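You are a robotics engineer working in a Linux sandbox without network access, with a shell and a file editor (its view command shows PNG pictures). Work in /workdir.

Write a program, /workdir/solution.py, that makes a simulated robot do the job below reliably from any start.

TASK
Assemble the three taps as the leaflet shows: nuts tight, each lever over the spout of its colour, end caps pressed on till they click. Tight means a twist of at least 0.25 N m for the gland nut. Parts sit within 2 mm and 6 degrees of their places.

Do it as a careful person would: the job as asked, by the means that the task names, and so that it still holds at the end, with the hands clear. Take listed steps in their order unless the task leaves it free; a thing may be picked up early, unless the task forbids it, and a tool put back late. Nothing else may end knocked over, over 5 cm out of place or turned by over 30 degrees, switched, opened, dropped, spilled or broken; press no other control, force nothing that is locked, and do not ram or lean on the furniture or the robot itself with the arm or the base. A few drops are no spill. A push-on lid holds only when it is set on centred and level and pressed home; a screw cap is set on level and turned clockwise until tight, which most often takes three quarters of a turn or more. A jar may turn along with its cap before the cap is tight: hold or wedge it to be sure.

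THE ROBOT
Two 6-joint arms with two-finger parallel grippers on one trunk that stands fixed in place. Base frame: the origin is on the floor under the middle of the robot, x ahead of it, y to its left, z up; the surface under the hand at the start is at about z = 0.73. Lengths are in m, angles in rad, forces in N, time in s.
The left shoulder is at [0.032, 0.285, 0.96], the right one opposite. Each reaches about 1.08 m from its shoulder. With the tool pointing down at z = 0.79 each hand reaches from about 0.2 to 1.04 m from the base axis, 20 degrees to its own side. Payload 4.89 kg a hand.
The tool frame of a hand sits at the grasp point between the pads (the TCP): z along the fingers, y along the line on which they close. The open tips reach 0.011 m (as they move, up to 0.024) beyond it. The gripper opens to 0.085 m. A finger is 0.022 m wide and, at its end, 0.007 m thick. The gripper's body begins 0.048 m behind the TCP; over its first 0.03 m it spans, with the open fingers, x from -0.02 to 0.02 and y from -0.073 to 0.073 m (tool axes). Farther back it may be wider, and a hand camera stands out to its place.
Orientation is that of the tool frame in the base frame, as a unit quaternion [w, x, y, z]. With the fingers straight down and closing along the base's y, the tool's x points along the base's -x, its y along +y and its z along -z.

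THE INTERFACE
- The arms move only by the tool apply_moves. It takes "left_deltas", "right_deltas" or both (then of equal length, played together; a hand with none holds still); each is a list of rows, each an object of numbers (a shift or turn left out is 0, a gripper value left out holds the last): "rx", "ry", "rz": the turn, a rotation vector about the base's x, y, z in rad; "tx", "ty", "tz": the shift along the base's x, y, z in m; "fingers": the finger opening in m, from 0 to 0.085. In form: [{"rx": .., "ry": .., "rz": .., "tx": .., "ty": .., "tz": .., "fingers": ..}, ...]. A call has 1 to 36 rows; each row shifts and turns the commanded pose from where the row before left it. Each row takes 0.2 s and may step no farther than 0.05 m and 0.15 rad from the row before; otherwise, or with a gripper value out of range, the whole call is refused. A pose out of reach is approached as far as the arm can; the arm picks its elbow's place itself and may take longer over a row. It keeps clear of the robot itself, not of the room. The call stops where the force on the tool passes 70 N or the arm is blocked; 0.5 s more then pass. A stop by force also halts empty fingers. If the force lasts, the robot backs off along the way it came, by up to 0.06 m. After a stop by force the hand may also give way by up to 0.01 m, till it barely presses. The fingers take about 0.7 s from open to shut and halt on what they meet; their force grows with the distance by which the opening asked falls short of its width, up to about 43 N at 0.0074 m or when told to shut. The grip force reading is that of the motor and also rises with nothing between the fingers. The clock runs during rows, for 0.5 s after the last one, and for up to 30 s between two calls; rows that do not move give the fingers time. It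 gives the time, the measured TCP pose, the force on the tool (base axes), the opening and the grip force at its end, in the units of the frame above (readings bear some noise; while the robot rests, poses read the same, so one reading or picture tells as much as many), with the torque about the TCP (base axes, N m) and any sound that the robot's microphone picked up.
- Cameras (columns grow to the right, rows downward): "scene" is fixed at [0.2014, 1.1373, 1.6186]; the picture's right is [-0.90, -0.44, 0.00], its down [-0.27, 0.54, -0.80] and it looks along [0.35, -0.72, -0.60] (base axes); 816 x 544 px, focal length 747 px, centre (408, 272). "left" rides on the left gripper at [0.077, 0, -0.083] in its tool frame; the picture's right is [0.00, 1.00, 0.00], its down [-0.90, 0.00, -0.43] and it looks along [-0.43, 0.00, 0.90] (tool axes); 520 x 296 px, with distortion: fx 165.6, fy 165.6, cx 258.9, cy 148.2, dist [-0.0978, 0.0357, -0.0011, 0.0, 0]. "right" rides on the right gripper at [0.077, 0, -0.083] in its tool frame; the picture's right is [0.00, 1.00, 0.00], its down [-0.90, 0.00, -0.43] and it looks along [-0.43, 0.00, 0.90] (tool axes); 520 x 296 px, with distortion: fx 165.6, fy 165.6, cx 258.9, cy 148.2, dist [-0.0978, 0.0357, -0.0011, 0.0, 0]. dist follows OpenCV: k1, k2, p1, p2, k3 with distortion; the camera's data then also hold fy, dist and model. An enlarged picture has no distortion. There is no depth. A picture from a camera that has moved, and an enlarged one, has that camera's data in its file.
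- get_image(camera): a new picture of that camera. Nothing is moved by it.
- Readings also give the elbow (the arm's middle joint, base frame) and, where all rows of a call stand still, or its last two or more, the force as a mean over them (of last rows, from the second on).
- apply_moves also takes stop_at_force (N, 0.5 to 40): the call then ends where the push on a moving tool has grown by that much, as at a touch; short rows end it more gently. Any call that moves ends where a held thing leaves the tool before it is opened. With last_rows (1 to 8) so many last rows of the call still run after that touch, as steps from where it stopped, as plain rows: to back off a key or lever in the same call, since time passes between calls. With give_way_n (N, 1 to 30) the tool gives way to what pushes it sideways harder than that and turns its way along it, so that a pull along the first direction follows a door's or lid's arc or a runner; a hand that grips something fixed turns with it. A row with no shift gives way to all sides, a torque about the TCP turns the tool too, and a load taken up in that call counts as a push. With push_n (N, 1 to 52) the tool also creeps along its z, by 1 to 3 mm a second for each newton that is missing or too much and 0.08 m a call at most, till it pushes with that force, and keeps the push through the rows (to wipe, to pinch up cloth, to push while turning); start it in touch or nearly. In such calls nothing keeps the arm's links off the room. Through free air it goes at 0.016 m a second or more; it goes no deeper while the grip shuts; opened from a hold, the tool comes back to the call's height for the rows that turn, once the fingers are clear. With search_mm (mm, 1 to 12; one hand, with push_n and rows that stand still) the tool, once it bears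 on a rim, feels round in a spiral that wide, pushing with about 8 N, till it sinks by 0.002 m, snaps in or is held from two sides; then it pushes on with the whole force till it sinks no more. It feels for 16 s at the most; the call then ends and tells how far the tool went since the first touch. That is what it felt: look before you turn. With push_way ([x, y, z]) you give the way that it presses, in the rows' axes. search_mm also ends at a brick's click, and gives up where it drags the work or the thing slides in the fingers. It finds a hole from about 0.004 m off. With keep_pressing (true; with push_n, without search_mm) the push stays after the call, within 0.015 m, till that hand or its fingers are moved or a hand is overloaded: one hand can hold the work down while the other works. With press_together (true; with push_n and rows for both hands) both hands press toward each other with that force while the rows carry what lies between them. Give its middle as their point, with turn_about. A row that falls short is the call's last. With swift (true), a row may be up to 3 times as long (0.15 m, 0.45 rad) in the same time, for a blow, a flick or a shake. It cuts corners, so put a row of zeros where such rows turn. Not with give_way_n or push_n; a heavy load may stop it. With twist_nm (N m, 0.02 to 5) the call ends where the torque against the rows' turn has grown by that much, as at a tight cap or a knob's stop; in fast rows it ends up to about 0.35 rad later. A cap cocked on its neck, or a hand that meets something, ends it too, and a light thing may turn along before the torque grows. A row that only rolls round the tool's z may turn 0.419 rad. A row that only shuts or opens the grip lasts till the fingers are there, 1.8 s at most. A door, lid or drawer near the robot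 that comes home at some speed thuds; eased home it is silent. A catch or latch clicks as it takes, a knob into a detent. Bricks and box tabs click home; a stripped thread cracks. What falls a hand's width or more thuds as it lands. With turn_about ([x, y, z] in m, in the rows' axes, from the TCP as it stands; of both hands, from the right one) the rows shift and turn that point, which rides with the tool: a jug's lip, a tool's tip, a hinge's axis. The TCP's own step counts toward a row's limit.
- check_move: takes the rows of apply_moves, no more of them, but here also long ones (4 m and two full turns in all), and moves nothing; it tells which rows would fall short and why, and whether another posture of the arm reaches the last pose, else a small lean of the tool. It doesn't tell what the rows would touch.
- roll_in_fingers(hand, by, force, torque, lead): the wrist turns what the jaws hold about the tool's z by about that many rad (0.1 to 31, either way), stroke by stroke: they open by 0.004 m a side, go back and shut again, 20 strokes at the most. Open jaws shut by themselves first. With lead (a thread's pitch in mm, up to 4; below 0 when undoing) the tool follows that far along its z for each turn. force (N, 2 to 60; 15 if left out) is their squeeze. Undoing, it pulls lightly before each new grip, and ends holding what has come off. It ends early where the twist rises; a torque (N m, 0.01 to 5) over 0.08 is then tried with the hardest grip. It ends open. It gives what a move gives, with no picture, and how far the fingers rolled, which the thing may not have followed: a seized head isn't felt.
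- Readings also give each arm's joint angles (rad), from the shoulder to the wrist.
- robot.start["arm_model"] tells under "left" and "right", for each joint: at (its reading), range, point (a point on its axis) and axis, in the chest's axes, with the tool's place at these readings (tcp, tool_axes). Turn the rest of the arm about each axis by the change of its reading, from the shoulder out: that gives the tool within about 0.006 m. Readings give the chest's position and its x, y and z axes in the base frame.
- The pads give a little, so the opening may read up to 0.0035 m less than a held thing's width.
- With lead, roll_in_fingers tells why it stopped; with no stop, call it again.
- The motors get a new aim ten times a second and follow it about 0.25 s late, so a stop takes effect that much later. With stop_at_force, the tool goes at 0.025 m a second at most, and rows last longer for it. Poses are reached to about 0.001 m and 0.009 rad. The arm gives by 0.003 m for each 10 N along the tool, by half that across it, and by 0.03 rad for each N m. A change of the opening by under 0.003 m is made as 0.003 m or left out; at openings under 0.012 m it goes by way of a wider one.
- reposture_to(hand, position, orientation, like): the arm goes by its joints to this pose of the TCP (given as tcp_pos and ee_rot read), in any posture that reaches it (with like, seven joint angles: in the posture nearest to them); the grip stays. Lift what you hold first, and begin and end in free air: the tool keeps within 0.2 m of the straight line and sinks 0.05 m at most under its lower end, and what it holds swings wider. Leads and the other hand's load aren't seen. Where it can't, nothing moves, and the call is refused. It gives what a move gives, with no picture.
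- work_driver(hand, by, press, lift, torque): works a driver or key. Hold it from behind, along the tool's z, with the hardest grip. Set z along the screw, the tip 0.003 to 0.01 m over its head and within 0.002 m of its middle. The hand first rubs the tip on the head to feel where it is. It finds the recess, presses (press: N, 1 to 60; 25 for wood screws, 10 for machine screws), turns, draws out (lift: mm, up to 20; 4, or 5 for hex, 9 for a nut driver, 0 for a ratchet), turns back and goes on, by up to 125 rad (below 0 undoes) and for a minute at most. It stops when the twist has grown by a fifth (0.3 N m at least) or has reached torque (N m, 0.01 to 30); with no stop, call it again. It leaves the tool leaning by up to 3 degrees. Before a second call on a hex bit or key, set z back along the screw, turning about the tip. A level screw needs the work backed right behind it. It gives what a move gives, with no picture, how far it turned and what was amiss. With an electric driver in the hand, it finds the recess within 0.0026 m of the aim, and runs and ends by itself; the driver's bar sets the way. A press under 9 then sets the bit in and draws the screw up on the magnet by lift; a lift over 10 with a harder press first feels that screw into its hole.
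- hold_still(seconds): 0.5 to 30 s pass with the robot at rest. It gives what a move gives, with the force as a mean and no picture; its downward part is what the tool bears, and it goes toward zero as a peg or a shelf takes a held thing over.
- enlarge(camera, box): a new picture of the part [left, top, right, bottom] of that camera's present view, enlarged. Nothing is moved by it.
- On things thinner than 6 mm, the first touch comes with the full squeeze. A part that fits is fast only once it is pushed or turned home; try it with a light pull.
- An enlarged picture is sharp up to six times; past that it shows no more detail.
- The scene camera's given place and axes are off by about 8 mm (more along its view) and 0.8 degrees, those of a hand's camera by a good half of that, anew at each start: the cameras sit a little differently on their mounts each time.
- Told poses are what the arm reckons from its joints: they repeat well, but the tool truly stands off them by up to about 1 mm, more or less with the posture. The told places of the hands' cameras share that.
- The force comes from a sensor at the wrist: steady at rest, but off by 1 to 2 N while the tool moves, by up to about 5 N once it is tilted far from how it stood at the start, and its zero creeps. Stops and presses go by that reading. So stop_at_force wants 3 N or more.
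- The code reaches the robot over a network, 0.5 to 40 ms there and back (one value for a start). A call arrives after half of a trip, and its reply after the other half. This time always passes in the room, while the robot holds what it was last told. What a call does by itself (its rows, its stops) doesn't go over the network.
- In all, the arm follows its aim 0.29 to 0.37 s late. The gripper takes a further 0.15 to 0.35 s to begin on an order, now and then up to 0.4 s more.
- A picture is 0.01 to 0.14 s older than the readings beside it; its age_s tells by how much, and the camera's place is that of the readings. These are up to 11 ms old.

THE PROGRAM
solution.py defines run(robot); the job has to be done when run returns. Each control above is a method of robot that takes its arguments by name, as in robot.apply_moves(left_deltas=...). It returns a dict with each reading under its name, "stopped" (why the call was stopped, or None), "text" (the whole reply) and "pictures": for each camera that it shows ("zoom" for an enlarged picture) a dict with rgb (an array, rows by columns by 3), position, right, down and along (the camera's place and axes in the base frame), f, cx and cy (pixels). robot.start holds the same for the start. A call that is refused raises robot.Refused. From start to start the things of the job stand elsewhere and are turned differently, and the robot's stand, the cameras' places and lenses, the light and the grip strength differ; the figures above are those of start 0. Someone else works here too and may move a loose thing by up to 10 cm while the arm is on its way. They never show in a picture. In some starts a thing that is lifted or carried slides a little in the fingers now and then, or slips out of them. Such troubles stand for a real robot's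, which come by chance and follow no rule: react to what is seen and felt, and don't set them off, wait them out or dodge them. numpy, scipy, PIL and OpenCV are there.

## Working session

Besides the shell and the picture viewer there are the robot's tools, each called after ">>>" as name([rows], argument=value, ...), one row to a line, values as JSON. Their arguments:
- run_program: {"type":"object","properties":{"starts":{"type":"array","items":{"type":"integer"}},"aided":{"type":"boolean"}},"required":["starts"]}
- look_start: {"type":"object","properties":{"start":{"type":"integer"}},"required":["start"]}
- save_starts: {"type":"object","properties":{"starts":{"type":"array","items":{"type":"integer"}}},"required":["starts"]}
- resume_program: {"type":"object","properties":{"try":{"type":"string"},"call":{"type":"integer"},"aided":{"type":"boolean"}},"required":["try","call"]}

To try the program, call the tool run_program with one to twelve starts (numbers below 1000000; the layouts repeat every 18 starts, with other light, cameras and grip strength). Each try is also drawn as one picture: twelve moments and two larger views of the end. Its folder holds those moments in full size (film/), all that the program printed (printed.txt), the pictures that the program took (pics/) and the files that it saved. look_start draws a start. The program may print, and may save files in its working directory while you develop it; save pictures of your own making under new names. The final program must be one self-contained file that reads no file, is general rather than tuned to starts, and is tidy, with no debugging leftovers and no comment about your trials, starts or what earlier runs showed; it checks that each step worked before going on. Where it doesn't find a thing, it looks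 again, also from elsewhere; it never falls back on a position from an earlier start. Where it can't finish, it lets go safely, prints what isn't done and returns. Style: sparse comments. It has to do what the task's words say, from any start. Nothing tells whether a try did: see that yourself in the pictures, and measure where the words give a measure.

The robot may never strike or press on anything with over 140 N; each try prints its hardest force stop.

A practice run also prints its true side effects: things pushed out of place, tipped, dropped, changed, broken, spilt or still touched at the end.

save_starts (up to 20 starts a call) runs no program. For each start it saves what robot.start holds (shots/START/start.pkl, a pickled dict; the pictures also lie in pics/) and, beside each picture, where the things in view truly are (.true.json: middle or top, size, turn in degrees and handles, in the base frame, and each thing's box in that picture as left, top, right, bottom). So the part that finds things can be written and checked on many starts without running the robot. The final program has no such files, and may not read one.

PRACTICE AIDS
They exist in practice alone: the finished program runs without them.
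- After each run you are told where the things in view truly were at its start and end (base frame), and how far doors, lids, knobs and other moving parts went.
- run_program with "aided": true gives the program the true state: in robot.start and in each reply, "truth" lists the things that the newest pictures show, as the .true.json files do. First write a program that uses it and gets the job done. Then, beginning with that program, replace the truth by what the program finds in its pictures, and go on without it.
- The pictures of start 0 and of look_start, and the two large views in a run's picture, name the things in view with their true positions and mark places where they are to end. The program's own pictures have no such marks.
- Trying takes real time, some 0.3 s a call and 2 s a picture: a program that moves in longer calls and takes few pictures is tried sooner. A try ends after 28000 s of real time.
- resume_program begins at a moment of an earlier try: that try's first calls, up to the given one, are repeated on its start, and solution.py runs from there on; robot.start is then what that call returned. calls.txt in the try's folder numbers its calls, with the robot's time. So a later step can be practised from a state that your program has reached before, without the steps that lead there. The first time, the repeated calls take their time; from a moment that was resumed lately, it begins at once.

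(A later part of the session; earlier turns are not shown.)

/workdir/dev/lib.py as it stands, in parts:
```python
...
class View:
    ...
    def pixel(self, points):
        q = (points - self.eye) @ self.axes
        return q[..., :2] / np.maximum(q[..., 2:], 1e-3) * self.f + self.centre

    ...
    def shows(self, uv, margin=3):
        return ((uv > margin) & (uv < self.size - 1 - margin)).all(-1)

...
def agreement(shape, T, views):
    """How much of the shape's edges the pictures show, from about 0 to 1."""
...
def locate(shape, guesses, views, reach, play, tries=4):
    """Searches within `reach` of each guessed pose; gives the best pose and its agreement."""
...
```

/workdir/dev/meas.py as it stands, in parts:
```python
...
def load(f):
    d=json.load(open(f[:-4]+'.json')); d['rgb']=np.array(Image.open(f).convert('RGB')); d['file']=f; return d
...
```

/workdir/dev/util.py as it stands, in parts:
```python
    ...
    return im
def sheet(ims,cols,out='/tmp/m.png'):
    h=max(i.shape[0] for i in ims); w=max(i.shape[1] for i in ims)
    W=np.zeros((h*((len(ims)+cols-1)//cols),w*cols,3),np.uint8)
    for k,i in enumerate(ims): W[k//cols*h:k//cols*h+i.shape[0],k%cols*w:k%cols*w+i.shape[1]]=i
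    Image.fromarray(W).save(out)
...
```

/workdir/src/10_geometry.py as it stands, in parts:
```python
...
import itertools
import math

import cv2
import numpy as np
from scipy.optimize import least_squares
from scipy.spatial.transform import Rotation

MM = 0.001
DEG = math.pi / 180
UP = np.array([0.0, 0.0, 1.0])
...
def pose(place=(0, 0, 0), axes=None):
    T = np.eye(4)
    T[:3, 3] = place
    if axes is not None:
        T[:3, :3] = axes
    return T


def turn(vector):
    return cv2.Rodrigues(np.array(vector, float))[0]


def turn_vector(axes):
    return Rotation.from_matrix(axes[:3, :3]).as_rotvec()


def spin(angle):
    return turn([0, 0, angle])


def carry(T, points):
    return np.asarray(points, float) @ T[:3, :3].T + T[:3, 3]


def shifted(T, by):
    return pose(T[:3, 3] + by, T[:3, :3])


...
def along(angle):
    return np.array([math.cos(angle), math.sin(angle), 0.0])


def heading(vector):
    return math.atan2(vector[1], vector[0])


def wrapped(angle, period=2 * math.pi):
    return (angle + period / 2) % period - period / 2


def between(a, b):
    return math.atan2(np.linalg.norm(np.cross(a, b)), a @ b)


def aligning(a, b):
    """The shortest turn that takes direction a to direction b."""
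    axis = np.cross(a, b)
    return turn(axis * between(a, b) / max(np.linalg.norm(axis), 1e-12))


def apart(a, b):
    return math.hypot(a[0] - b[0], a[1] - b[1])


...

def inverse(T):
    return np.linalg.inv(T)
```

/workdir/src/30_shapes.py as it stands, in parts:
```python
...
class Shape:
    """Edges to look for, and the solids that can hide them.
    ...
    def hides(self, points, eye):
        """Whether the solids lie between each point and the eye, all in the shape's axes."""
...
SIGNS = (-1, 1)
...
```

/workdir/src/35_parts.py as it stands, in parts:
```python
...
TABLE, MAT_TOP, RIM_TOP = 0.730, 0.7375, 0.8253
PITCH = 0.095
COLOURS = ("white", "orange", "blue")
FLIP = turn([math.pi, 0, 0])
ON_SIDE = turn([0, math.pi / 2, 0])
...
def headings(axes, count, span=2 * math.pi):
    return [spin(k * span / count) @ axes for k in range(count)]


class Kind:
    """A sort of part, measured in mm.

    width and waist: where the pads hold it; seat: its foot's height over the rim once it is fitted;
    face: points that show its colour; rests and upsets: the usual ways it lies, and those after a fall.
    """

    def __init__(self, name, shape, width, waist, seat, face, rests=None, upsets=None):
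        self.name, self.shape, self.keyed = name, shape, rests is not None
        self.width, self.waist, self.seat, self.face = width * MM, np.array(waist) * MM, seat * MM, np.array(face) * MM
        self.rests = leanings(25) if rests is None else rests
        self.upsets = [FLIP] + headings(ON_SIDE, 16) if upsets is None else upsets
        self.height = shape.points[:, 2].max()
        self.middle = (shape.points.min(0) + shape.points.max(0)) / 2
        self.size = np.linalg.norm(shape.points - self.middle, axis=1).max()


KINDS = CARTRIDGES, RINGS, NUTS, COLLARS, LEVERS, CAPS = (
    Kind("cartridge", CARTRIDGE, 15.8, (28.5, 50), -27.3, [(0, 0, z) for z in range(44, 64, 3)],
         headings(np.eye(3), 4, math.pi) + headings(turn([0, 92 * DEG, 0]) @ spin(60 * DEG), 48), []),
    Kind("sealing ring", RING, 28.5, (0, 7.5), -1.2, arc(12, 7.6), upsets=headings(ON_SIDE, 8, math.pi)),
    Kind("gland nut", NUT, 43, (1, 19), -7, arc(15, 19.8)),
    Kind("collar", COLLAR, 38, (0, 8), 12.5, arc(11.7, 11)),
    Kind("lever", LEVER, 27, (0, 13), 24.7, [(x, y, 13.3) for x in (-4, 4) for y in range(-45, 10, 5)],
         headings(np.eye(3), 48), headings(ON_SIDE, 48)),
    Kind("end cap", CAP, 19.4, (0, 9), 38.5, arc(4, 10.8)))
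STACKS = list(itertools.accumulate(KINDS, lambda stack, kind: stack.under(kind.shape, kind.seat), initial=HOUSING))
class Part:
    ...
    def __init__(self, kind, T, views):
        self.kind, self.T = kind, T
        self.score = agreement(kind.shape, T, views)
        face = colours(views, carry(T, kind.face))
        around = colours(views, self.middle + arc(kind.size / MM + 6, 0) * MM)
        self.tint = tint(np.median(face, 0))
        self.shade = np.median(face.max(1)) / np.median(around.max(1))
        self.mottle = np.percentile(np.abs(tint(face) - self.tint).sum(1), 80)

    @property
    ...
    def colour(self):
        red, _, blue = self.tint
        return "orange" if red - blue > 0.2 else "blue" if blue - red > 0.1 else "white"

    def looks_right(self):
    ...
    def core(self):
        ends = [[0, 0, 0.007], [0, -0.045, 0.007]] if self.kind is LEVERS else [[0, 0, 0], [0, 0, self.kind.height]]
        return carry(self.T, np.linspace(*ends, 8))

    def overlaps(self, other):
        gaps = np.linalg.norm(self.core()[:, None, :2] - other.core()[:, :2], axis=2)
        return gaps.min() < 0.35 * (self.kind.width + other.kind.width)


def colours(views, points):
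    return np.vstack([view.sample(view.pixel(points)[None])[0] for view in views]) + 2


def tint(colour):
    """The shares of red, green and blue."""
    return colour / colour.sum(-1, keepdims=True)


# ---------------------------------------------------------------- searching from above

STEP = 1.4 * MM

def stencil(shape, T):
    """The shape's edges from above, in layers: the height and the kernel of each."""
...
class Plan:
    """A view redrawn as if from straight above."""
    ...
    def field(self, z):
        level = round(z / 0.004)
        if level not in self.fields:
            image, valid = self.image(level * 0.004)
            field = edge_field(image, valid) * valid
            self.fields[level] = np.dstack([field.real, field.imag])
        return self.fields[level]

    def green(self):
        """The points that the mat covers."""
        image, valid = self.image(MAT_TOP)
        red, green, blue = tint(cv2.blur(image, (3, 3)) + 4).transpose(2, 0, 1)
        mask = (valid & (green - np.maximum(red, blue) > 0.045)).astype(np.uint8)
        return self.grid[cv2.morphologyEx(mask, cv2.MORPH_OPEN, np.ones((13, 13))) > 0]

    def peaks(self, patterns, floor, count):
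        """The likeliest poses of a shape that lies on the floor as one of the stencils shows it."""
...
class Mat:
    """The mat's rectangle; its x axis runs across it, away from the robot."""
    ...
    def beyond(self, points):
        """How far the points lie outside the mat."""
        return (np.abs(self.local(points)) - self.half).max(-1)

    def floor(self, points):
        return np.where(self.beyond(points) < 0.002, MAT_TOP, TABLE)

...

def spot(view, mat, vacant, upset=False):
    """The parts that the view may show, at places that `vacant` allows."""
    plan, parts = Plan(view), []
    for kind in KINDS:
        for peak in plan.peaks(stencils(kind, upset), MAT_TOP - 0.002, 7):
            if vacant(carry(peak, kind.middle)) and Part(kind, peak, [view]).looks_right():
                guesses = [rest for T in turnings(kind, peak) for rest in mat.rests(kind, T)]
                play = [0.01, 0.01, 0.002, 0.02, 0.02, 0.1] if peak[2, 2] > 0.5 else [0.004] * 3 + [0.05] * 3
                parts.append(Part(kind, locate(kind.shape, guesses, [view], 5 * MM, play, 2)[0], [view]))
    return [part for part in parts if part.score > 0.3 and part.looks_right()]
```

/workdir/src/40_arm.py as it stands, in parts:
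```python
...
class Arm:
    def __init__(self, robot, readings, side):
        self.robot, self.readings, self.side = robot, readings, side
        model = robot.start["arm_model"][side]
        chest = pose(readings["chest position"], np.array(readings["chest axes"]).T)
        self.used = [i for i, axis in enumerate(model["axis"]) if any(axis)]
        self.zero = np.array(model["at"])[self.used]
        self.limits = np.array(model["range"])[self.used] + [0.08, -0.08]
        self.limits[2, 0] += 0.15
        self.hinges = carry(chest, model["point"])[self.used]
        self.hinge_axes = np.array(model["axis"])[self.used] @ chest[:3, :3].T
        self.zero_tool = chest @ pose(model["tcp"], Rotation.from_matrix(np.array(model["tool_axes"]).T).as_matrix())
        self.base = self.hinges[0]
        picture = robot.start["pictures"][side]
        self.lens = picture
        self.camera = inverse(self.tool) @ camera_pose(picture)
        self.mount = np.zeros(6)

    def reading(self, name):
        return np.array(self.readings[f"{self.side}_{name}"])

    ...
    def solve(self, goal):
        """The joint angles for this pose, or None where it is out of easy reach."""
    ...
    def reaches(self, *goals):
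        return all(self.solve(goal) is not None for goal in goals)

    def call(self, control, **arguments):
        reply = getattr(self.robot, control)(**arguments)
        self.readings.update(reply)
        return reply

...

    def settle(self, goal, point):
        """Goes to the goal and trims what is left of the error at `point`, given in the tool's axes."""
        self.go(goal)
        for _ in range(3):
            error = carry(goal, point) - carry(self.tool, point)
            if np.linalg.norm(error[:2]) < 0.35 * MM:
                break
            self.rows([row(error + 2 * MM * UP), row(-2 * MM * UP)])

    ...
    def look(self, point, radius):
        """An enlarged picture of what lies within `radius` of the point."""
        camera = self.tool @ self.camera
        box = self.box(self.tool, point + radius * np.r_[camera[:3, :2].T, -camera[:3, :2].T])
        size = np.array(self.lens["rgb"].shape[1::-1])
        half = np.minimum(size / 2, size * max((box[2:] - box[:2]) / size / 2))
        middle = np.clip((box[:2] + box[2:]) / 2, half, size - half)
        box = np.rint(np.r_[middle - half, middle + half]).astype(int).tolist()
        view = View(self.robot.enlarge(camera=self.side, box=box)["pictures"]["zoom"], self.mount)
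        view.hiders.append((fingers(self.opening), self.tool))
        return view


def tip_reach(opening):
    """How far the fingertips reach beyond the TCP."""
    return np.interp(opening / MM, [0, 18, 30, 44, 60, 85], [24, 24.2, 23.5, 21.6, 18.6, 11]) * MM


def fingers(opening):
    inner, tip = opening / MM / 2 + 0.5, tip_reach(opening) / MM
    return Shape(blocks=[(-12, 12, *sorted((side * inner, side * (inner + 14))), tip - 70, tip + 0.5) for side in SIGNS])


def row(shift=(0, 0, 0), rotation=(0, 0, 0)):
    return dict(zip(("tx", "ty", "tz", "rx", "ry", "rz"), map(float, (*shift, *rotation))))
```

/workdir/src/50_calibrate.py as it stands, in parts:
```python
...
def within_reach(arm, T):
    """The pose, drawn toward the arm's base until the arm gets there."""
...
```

View /tmp/m.png

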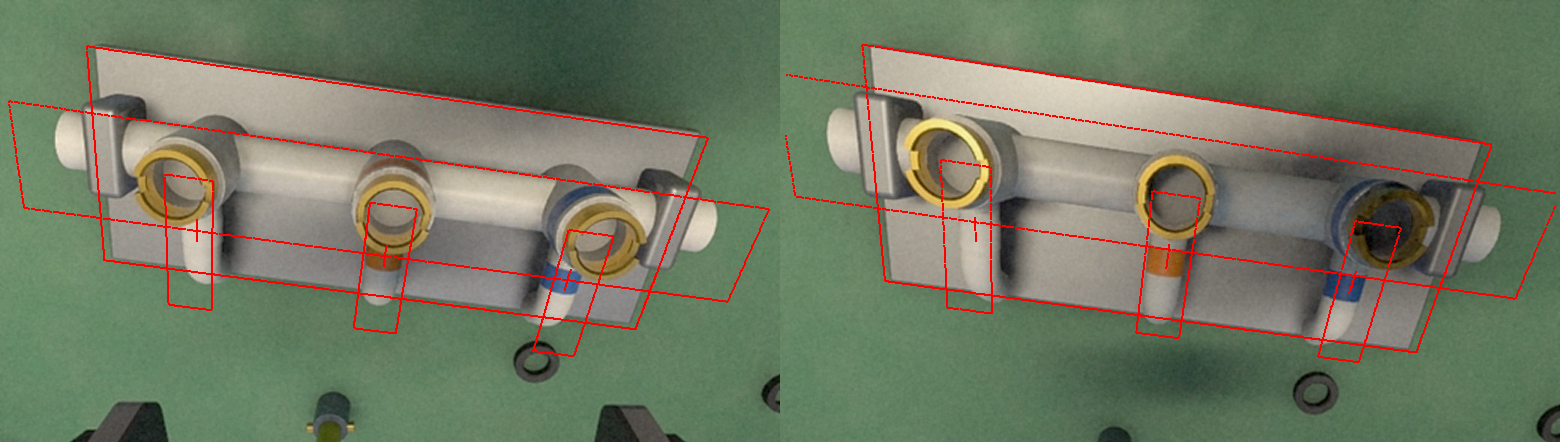

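```bash
cd /workdir && rm src/50_calibrate.py.bak 2>/dev/null; mv src/50_calibrate.py dev/old_calibrate.py && python3 - <<'E'
s=open('src/35_parts.py').read()
s=s.replace('''    face: points that show its colour; rests and upsets: the usual ways it lies, and those after a fall.
    """

    def __init__(self, name, shape, width, waist, seat, face, rests=None, upsets=None):
        self.name, self.shape, self.keyed = name, shape, rests is not None
''','''    usual: the agreement of a good fit; face: points that show its colour;
    rests and upsets: the common ways for it to lie, and those after a fall.
    """

    def __init__(self, name, shape, width, waist, seat, usual, face, rests=None, upsets=None):
        self.name, self.shape, self.usual, self.keyed = name, shape, usual, rests is not None
''')
s=s.replace('(28.5, 50), -27.3, [','(28.5, 50), -27.3, 0.52, [').replace('(0, 7.5), -1.2, arc','(0, 7.5), -1.2, 0.74, arc').replace('(1, 19), -7, arc','(1, 19), -7, 0.8, arc').replace('(0, 8), 12.5, arc','(0, 8), 12.5, 0.7, arc')
s=s.replace('(0, 13), 24.7, [(x, y, 13.3) for x in (-4, 4) for y in range(-45, 10, 5)],','(0, 13), 24.7, 0.78, [(x, y, 4) for x in (-5.5, 0, 5.5) for y in range(-45, 10, 5)],').replace('(0, 9), 38.5, arc','(0, 9), 38.5, 0.9, arc')
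s=s.replace('''        self.score = agreement(kind.shape, T, views)
''','''        self.score = agreement(kind.shape, T, views) / kind.usual
''')
s=s.replace('''        self.mottle = np.percentile(np.abs(tint(face) - self.tint).sum(1), 80)
''','''        self.mottle = np.percentile(np.abs(tint(face) - self.tint).sum(1), 60)
        self.warmth = max(np.percentile(warmth(face), [20, 80]), key=abs)
''')
s=s.replace('''        red, _, blue = self.tint
        return "orange" if red - blue > 0.2 else "blue" if blue - red > 0.1 else "white"''','''        return "orange" if self.warmth > 0.19 else "blue" if self.warmth < -0.12 else "white"''')
s=s.replace('''    return colour / colour.sum(-1, keepdims=True)
''','''    return colour / colour.sum(-1, keepdims=True)


def warmth(colour):
    return tint(colour) @ [1, 0, -1]
''')
s=s.replace('if part.score > 0.3 and part.looks_right()]','if part.score > 0.6 and part.looks_right()]')
s=s.replace('COLOURS = ("white", "orange", "blue")\n','')
open('src/35_parts.py','w').write(s)

s=open('src/40_arm.py').read()
a=s.index('    def call(self'); b=s.index('    def settle(')
s=s[:a]+'''    def within_reach(self, T):
        """The pose, drawn toward the arm's base until the arm gets there."""
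        inward = along(heading(self.base - T[:3, 3]))
        nearer = (shifted(T, back * inward) for back in np.r_[0:0.04:0.004, 0.04:0.4:0.015])
        return next((T for T in nearer if self.reaches(T)), T)

    def outward(self, point):
        return heading(point - self.base)

    def call(self, control, **arguments):
        reply = getattr(self.robot, control)(**arguments)
        self.readings.update(reply)
        self.sounds += re.findall(r"^heard: (.*)", reply["text"], re.MULTILINE)
        return reply

    def rows(self, rows, **options):
        """Plays the rows; tells why they were stopped, if they were."""
        for first in range(0, len(rows), 36):
            stopped = self.call("apply_moves", **{f"{self.side}_deltas": rows[first:first + 36]}, **options)["stopped"]
            if stopped:
                return stopped
        return None

    def course(self, goals, stride):
        """For each goal, the poses on a straight line to it, turning the way that the wrist allows."""
        legs, T, joints = [], self.tool, self.joints
        for goal in goals:
            ahead = self.solve(goal)
            way = goal[:3, 3] - T[:3, 3]
            relative = T[:3, :3].T @ goal[:3, :3]
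            swing = aligning(UP, relative[:, 2])
            roll = turn_vector(swing.T @ relative)[2]
            if ahead is not None:
                by_joint = (ahead[5] - joints[5]) * self.roll_sign
                roll += 2 * math.pi * round((by_joint - roll) / (2 * math.pi))
                joints = ahead
            swing = turn_vector(swing)
            count = math.ceil(max(np.linalg.norm(way) / stride, math.hypot(roll, *swing) / 0.14, 1))
            legs.append([pose(T[:3, 3] + way * share, T[:3, :3] @ turn(swing * share) @ spin(roll * share))
                         for share in np.arange(count + 1) / count])
            T = goal
        return legs

    def go(self, *goals, stride=0.04, fingers=None, **options):
        """Moves through the goals, with a short halt at each corner."""
        rows = []
        for leg in self.course(goals, stride):
            rows += [row(b[:3, 3] - a[:3, 3], turn_vector(b @ inverse(a))) for a, b in itertools.pairwise(leg)]
            rows.append(row())
        if fingers is not None:
            rows[0]["fingers"] = fingers
        return self.rows(rows[:-1], **options)

    def touch(self, way, force=5.0):
        """Feels its way that far; tells whether something stopped it."""
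        return bool(self.go(shifted(self.tool, way), stride=0.003, stop_at_force=force))

    def push(self, force, **options):
        self.rows([row()] * 5, push_n=force, push_way=[0, 0, -1], **options)

'''+s[b:]
s=s.replace("        self.mount = np.zeros(6)\n","        self.mount = np.zeros(6)\n        self.sounds = []\n        self.load = None\n")
s=s.replace('''        view.hiders.append((fingers(self.opening), self.tool))
        return view
''','''        view.hiders += self.hiders(self.tool)
        return view

    def hiders(self, tool):
        held = [(self.load.kind.shape, tool @ self.load.T)] if self.load else []
        return [(fingers(self.opening), tool)] + held

    def eye(self, tool):
        return (tool @ self.camera)[:3, 3]
''')
s=s.replace('''def row(shift''','''def hand(opening):
    """Boxes, in the tool's axes, that hold the fingers, the gripper, its camera and the wrist."""
    half = opening / MM / 2
    tiers = [(11, half + 8, 24), (12, half + 15, 6), (14, half + 24, -12), (20, 73, -35), (48, 48, -75), (68, 68, -170)]
    boxes = [(-x, x, -y, y, -320, z) for x, y, z in tiers] + [(0, 100, -25, 25, -135, -62)]
    return np.reshape(boxes, (-1, 3, 2)) * MM


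def row(shift''')
open('src/40_arm.py','w').write(s)
s=open('src/10_geometry.py').read()
s=s.replace('import math\n','import math\nimport re\nfrom collections import namedtuple\n')
s=s.replace('''def inverse(T):''','''def frame(y, z):
    """Axes with this y, and with z as near to the given one as that allows."""
    x = np.cross(y, z)
    x, y = x / np.linalg.norm(x), y / np.linalg.norm(y)
    return np.array([x, y, np.cross(x, y)]).T


def facing_of(tool):
    return heading(-tool[:3, 0])


def inverse(T):''')
open('src/10_geometry.py','w').write(s)
E
cat > src/50_bench.py <<'E'


# ---------------------------------------------------------------- what is known of the bench

def sheet(xs, ys, z):
    return np.array([(x, y, z) for x in xs for y in ys])


BAR = Shape(blocks=[(-165, 165, -76, 44, -88, -79), (-162, 162, -22, 22, -88, -20)]
            + [(x - 10, x + 10, -66, 0, -70, -28) for x in (-95, 0, 95)])
BAR_TOPS = np.vstack([sheet(*(np.linspace(*span, 2 + int(np.ptp(span) / 0.01)) for span in block[:2]), block[2, 1])
                      for block in BAR.blocks])
BAND = sheet((-0.003, 0, 0.003), (-0.031, -0.034, -0.037), -0.040)
LEAFLET_WIDTH, LEAFLET_GAP, LEAFLET_SLOPE = 0.44, 0.026, 63 * DEG


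class Room:
    """The free space among the things on the bench."""

    def __init__(self, bench, but=None):
        self.mat = bench.mat
        clouds = [bench.leaflet()] + [carry(p.T, p.kind.shape.points[::3]) for p in bench.parts if p is not but]
        if bench.taps:
            clouds.append(carry(bench.bar, BAR_TOPS))
            clouds += [carry(tap, STACKS[stage].points[::3]) for tap, stage in zip(bench.taps, bench.stages)]
        self.cloud = np.vstack(clouds)

    def around(self, tool, boxes):
        """The least distance from the boxes to any thing."""
        points = carry(inverse(tool), self.cloud)
        points = points[np.abs(points[:, :2]).max(1) < 0.16, None]
        gaps = np.maximum(np.maximum(boxes[..., 0] - points, points - boxes[..., 1]), 0)
        return math.sqrt((gaps ** 2).sum(2).min(initial=0.06 ** 2))

    def under(self, tool, boxes):
        """The least height of the boxes over the mat or the table."""
        corners = carry(tool, [corner for box in boxes for corner in itertools.product(*box)])
        return (corners[:, 2] - self.mat.floor(corners)).min()

    def clearance(self, tool, boxes):
        return min(self.around(tool, boxes), self.under(tool, boxes))


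class Bench:
    def __init__(self, mat):
        self.mat, self.parts, self.fallen = mat, [], set()
        self.leaflet_span = (-0.7, 0.7)
        self.taps, self.stages, self.colours = [], [0, 0, 0], []

    @property
    def bar(self):
        return pose(np.mean([tap[:3, 3] for tap in self.taps], 0),
                    spin(heading(self.taps[2][:3, 3] - self.taps[0][:3, 3])))

    def set_taps(self, places):
        axes = spin(heading(places[2] - places[0]))
        self.taps = [pose(place, axes) for place in places]

    def leaflet(self):
        rise = np.array([math.cos(LEAFLET_SLOPE), 0, math.sin(LEAFLET_SLOPE)])
        foot = sheet([self.mat.half[0] + LEAFLET_GAP], np.arange(*self.leaflet_span, 0.015), TABLE - MAT_TOP)
        return carry(self.mat.T, np.vstack([foot + length * rise for length in np.arange(0, 0.33, 0.015)]))

    def survey_floor(self, views):
        """Measures the mat, and where the leaflet's foot runs behind it."""
        plans = [Plan(view) for view in views]
        self.mat = Mat(np.vstack([plan.green() for plan in plans]))
        bins = np.arange(-0.8, 0.8, 0.01)
        edge = np.zeros(len(bins) + 1)
        for plan in plans:
            local = self.mat.local(plan.grid)
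            strip = np.abs(local[..., 0] - self.mat.half[0] - 0.055) < 0.038
            strength = cv2.blur(plan.field(TABLE)[..., 0], (1, 9))
            np.maximum.at(edge, np.digitize(local[strip][:, 1], bins), strength[strip])
        width = round(LEAFLET_WIDTH / 0.01)
        first = bins[np.convolve(edge[1:], np.ones(width), "valid").argmax()]
        self.leaflet_span = (first - 0.01, first + LEAFLET_WIDTH + 0.02)

    def vacant(self, point):
        """Whether a loose part could lie there."""
        x, y = self.mat.local(point)
        if x > self.mat.half[0] + LEAFLET_GAP + 0.01 and self.leaflet_span[0] < y < self.leaflet_span[1]:
            return False
        return not any(apart(point, tap[:3, 3]) < 0.036 for tap in self.taps)

    def note_parts(self, views):
        """Replaces the parts in the views' field by those that the views show now."""
        def covered(part):
            return any(view.shows(view.pixel(part.core()), 45).all() for view in views)

        found = [part for view in views for part in spot(view, self.mat, self.vacant, self.fallen)]
        candidates = found + [part for part in self.parts if not covered(part)]
        self.parts = []
        for part in sorted(candidates, key=lambda part: -part.score):
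            if not any(part.overlaps(other) for other in self.parts):
                self.parts.append(part)

    def loose(self, kind):
        """The parts of this kind, as many as are still needed, that were seen best."""
        needed = sum(stage <= KINDS.index(kind) for stage in self.stages)
        return sorted((part for part in self.parts if part.kind is kind), key=lambda part: -part.score)[:needed]

    def find_bar(self, views):
        """Looks for three taps in a row; the coloured bands tell on which side the spouts are."""
        sightings = {stage: [] for stage in self.stages}
        for stage, seen in sightings.items():
            stack = STACKS[stage]
            patterns = [stencil(stack, pose(axes=axes)) for axes in headings(np.eye(3), 24 if stage > 4 else 8)]
            for view in views:
                for peak in Plan(view).peaks(patterns, RIM_TOP, 4):
                    T, score = locate(stack, [peak], [view], 4 * MM, [0.01, 0.01, 0.001, 0.001, 0.001, 0.1])
                    seen += [(T[:3, 3], score)] * (score > 0.3)
        rows = []
        for (a, a_score), (c, c_score) in itertools.product(*(sightings[stage] for stage in self.stages[::2])):
            if abs(apart(a, c) - 2 * PITCH) < 0.015:
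                rows += [(a_score + b_score + c_score, np.array([a, b, c]))
                         for b, b_score in sightings[self.stages[1]] if apart(b, (a + c) / 2) < 0.012]
        if not rows:
            return False
        best = max(score for score, _ in rows)
        rows = [(self.bands(places, views), score, places) for score, places in rows if score > best - 0.3]
        bands, _, places = max(rows, key=lambda row: np.ptp(row[0]) + row[1])
        if np.ptp(bands) < 0.25:
            return False
        self.set_taps(places)
        self.colours = [("blue", "white", "orange")[rank] for rank in bands.argsort().argsort()]
        return True

    @staticmethod
    def bands(places, views):
        """How warm in colour the band on each spout is."""
        axes, values = spin(heading(places[2] - places[0])), []
        for place in places:
            points = carry(pose(place, axes), BAND)
            seen = [np.median(warmth(colours([view], points))) for view in views if view.shows(view.pixel(points)).all()]
            values.append(max(seen, key=abs, default=0.0))
        return np.array(values)


# ---------------------------------------------------------------- grasps and places

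Grasp = namedtuple("Grasp", "tool opening pitch")
Load = namedtuple("Load", "kind T")


def pad_cover(kind, T, tool):
    """How long a stretch of the part's waist lies between the pads."""
    heights = np.arange(*kind.waist, 0.25 * MM)
    x, _, z = carry(inverse(tool) @ T, heights[:, None] * UP).T
    return 0.25 * MM * np.sum((np.abs(x) < 0.0105) & (z < tip_reach(kind.width)))


def grasp_pose(part, axes, pitch, offset, mat):
    """The tool as deep over the part's waist as the floor and the part's shoulder allow."""
    kind = part.kind
    half = np.ptp(kind.waist) / 2
    cos, sin = abs(math.cos(pitch)), abs(math.sin(pitch))
    depth = (half - 1.7 * MM) * cos + 0.008 * sin
    if kind is CARTRIDGES:
        depth = min(depth, (half - 0.011 * sin) / max(cos, 0.1))
    tips = pose(carry(part.T, kind.waist.mean() * UP) + axes @ [offset, 0, depth], axes)
    if pitch or part.tilt == 0:
        ys = np.array([0, 0.007, 0.014]) + kind.width / 2
        corners = carry(tips, sheet(np.linspace(-0.011, 0.011, 9), np.r_[ys, -ys], 0))
        lack = (mat.floor(corners) + 1.3 * MM - corners[:, 2]).max()
        tips = tips @ pose(max(lack, 0) / axes[2, 2] * UP)
    return tips @ pose(-tip_reach(kind.width) * UP)


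def grasps(arm, part, bench, square=False):
    """Ways for the arm to take the part, the best first; `square` ones come along the part's axis."""
    kind, axis = part.kind, part.T[:3, 2]
    if kind is LEVERS:
        closings = [side * part.T[:3, 0] for side in SIGNS]
    elif abs(axis[2]) > math.cos(3 * DEG):
        closings = [np.cross(axis, along(angle)) for angle in np.radians(np.arange(0, 360, 15))]
    else:
        closings = [side * np.cross(axis, UP) for side in SIGNS]
    pitches = [0] if square else np.radians(np.arange(-180, 180, 9))
    room, options = Room(bench, part), []
    for closing, pitch in itertools.product(closings, pitches):
        axes = frame(closing, -axis) @ turn([0, pitch, 0])
        if between(axes[:, 2], -UP) > 56 * DEG:
            continue
        for offset in (0, -0.005, 0.005) if bench.mat.beyond(part.middle) > -0.015 else (0,):
            tool = grasp_pose(part, axes, pitch, offset, bench.mat)
            cover = pad_cover(kind, part.T, tool)
            if cover > 3.2 * MM:
                off_facing = abs(wrapped(facing_of(tool) - arm.outward(part.middle)))
                cost = abs(pitch) + 0.1 * off_facing + 20 * abs(offset) + 150 * max(0, 5.5 * MM - cover)
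                options.append((cost, tool, pitch))
    ranked = []
    for cost, tool, pitch in options:
        for play in (0.013, 0.007):
            boxes = hand(kind.width + play)
            gap = room.around(tool, boxes)
            if gap > 0.001 and room.under(tool, boxes[3:]) > 0.008:
                hidden = BAR.hides(carry(inverse(bench.bar), [part.middle]), carry(inverse(bench.bar), arm.eye(tool)))[0]
                cost += 50 * max(0, 0.008 - gap) + 50 * (0.013 - play) + 0.5 * hidden
                ranked.append((cost, Grasp(tool, kind.width + play, pitch)))
                break
    for _, grasp in sorted(ranked, key=lambda option: option[0]):
        if arm.reaches(grasp.tool, above(grasp, part)):
            yield grasp


def above(grasp, part):
    """The pose on the way in at which the fingertips are still clear of the part."""
    nearest = carry(inverse(grasp.tool) @ part.T, part.kind.shape.points)[:, 2].min()
    return grasp.tool @ pose((nearest - 0.024 - 0.022) * UP)


def entry(kind):
    """The height over the rim from which the part's foot is lowered by feel."""
    return 0.005 if kind is CARTRIDGES else 0.050


def fittings(arm, load, tap):
    """Poses of the tool that hold the part at the entry to the tap, the handiest first."""
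    count = {LEVERS: 1, CARTRIDGES: 2}.get(load.kind, 12)
    tools = [tap @ pose(entry(load.kind) * UP, axes) @ inverse(load.T) for axes in headings(np.eye(3), count)]
    tools.sort(key=lambda tool: abs(wrapped(facing_of(tool) - arm.outward(tap[:3, 3]))))
    return (tool for tool in tools if arm.reaches(tool))


def free_spots(bench, worker, part):
    """Places on the mat with room round them that the worker gets at with ease, the best first."""
    mat, cloud = bench.mat, Room(bench, part).cloud
    spots = carry(mat.T, sheet(*(np.arange(0.05 - half, half - 0.045, 0.02) for half in mat.half), 0))
    room = KDTree(cloud[:, :2]).query(spots[:, :2])[0] - part.kind.size
    distance = np.linalg.norm((spots - worker.base)[:, :2], axis=1)
    cost = np.linalg.norm(spots - part.middle, axis=1) + 6 * np.maximum(0.08 - room, 0) + np.maximum(distance - 0.72, 0)
    usable = (room > 0.025) & (distance > 0.42) & (distance < 0.84)
    return spots[usable][cost[usable].argsort()]


def placings(arm, load, spot, bench, worker, upright):
    """Poses of the tool that set the part down there: upright, or on its side with its top toward the worker."""
    kind, room = load.kind, Room(bench)
    outward = worker.outward(spot)
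    if upright:
        turns = [frame(along(arm.outward(spot) + angle * DEG), UP)
                 for angle in (90, -90, 60, 120, -60, -120, 30, 150, -30, -150, 0, 180)]
    else:
        turns = [frame(side * along(outward + angle + math.pi / 2), -along(outward + angle))
                 for angle in (0, 0.5, -0.5) for side in SIGNS]
    tools = []
    for axes in turns:
        axes = axes @ frame(load.T[1, :3], UP).T
        T = pose(spot - axes @ kind.middle * [1, 1, 0] - (kind.shape.points @ axes[2]).min() * UP, axes)
        tools.append(T @ inverse(load.T))
    boxes = hand(kind.width + 0.013)
    for tool in sorted(tools, key=lambda tool: abs(wrapped(facing_of(tool) - arm.outward(spot)))):
        fits = room.around(tool, boxes) > 0.01 and room.under(tool, boxes[3:]) > 0.008
        if fits and between(tool[:3, 2], -UP) < 60 * DEG and arm.reaches(tool, shifted(tool, 0.03 * UP)):
            yield tool
E
sed -i 's/^from scipy.spatial.transform import Rotation/from scipy.spatial import KDTree\nfrom scipy.spatial.transform import Rotation/' src/10_geometry.py
sed -i 's/def spot(view, mat, vacant, upset=False):/def spot(view, mat, vacant, fallen):/; s/stencils(kind, upset), MAT_TOP/stencils(kind, kind in fallen), MAT_TOP/' src/35_parts.py
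sed -i 's/^def sheet(ims/def msheet(ims/' dev/util.py
python3 - <<'E'
import pickle
s=pickle.load(open('/workdir/shots/9/start.pkl','rb'))
print(s['arm_model']['left']['range'], s['pictures']['scene'].keys(), s.keys())
E
```

```text
[[-2.96706, 2.96706], [-1.65806, 1.95477], [0.0, 0.0], [0.03491, 2.86234], [-1.15192, 4.76475], [-2.96706, 2.96706], [-3.05433, 3.05433]] dict_keys(['position', 'right', 'down', 'along', 'f', 'cx', 'cy', 'age_s', 'rgb']) dict_keys(['stopped', 'text', 'clock', 'left_tcp_pos', 'left_ee_rot', 'left_wrist_force', 'left_moment', 'left_opening', 'left_gripper_force', 'left_joint angles', 'left_elbow', 'right_tcp_pos', 'right_ee_rot', 'right_wrist_force', 'right_moment', 'right_opening', 'right_gripper_force', 'right_joint angles', 'right_elbow', 'chest position', 'chest axes', 'pictures', 'arm_model'])
```

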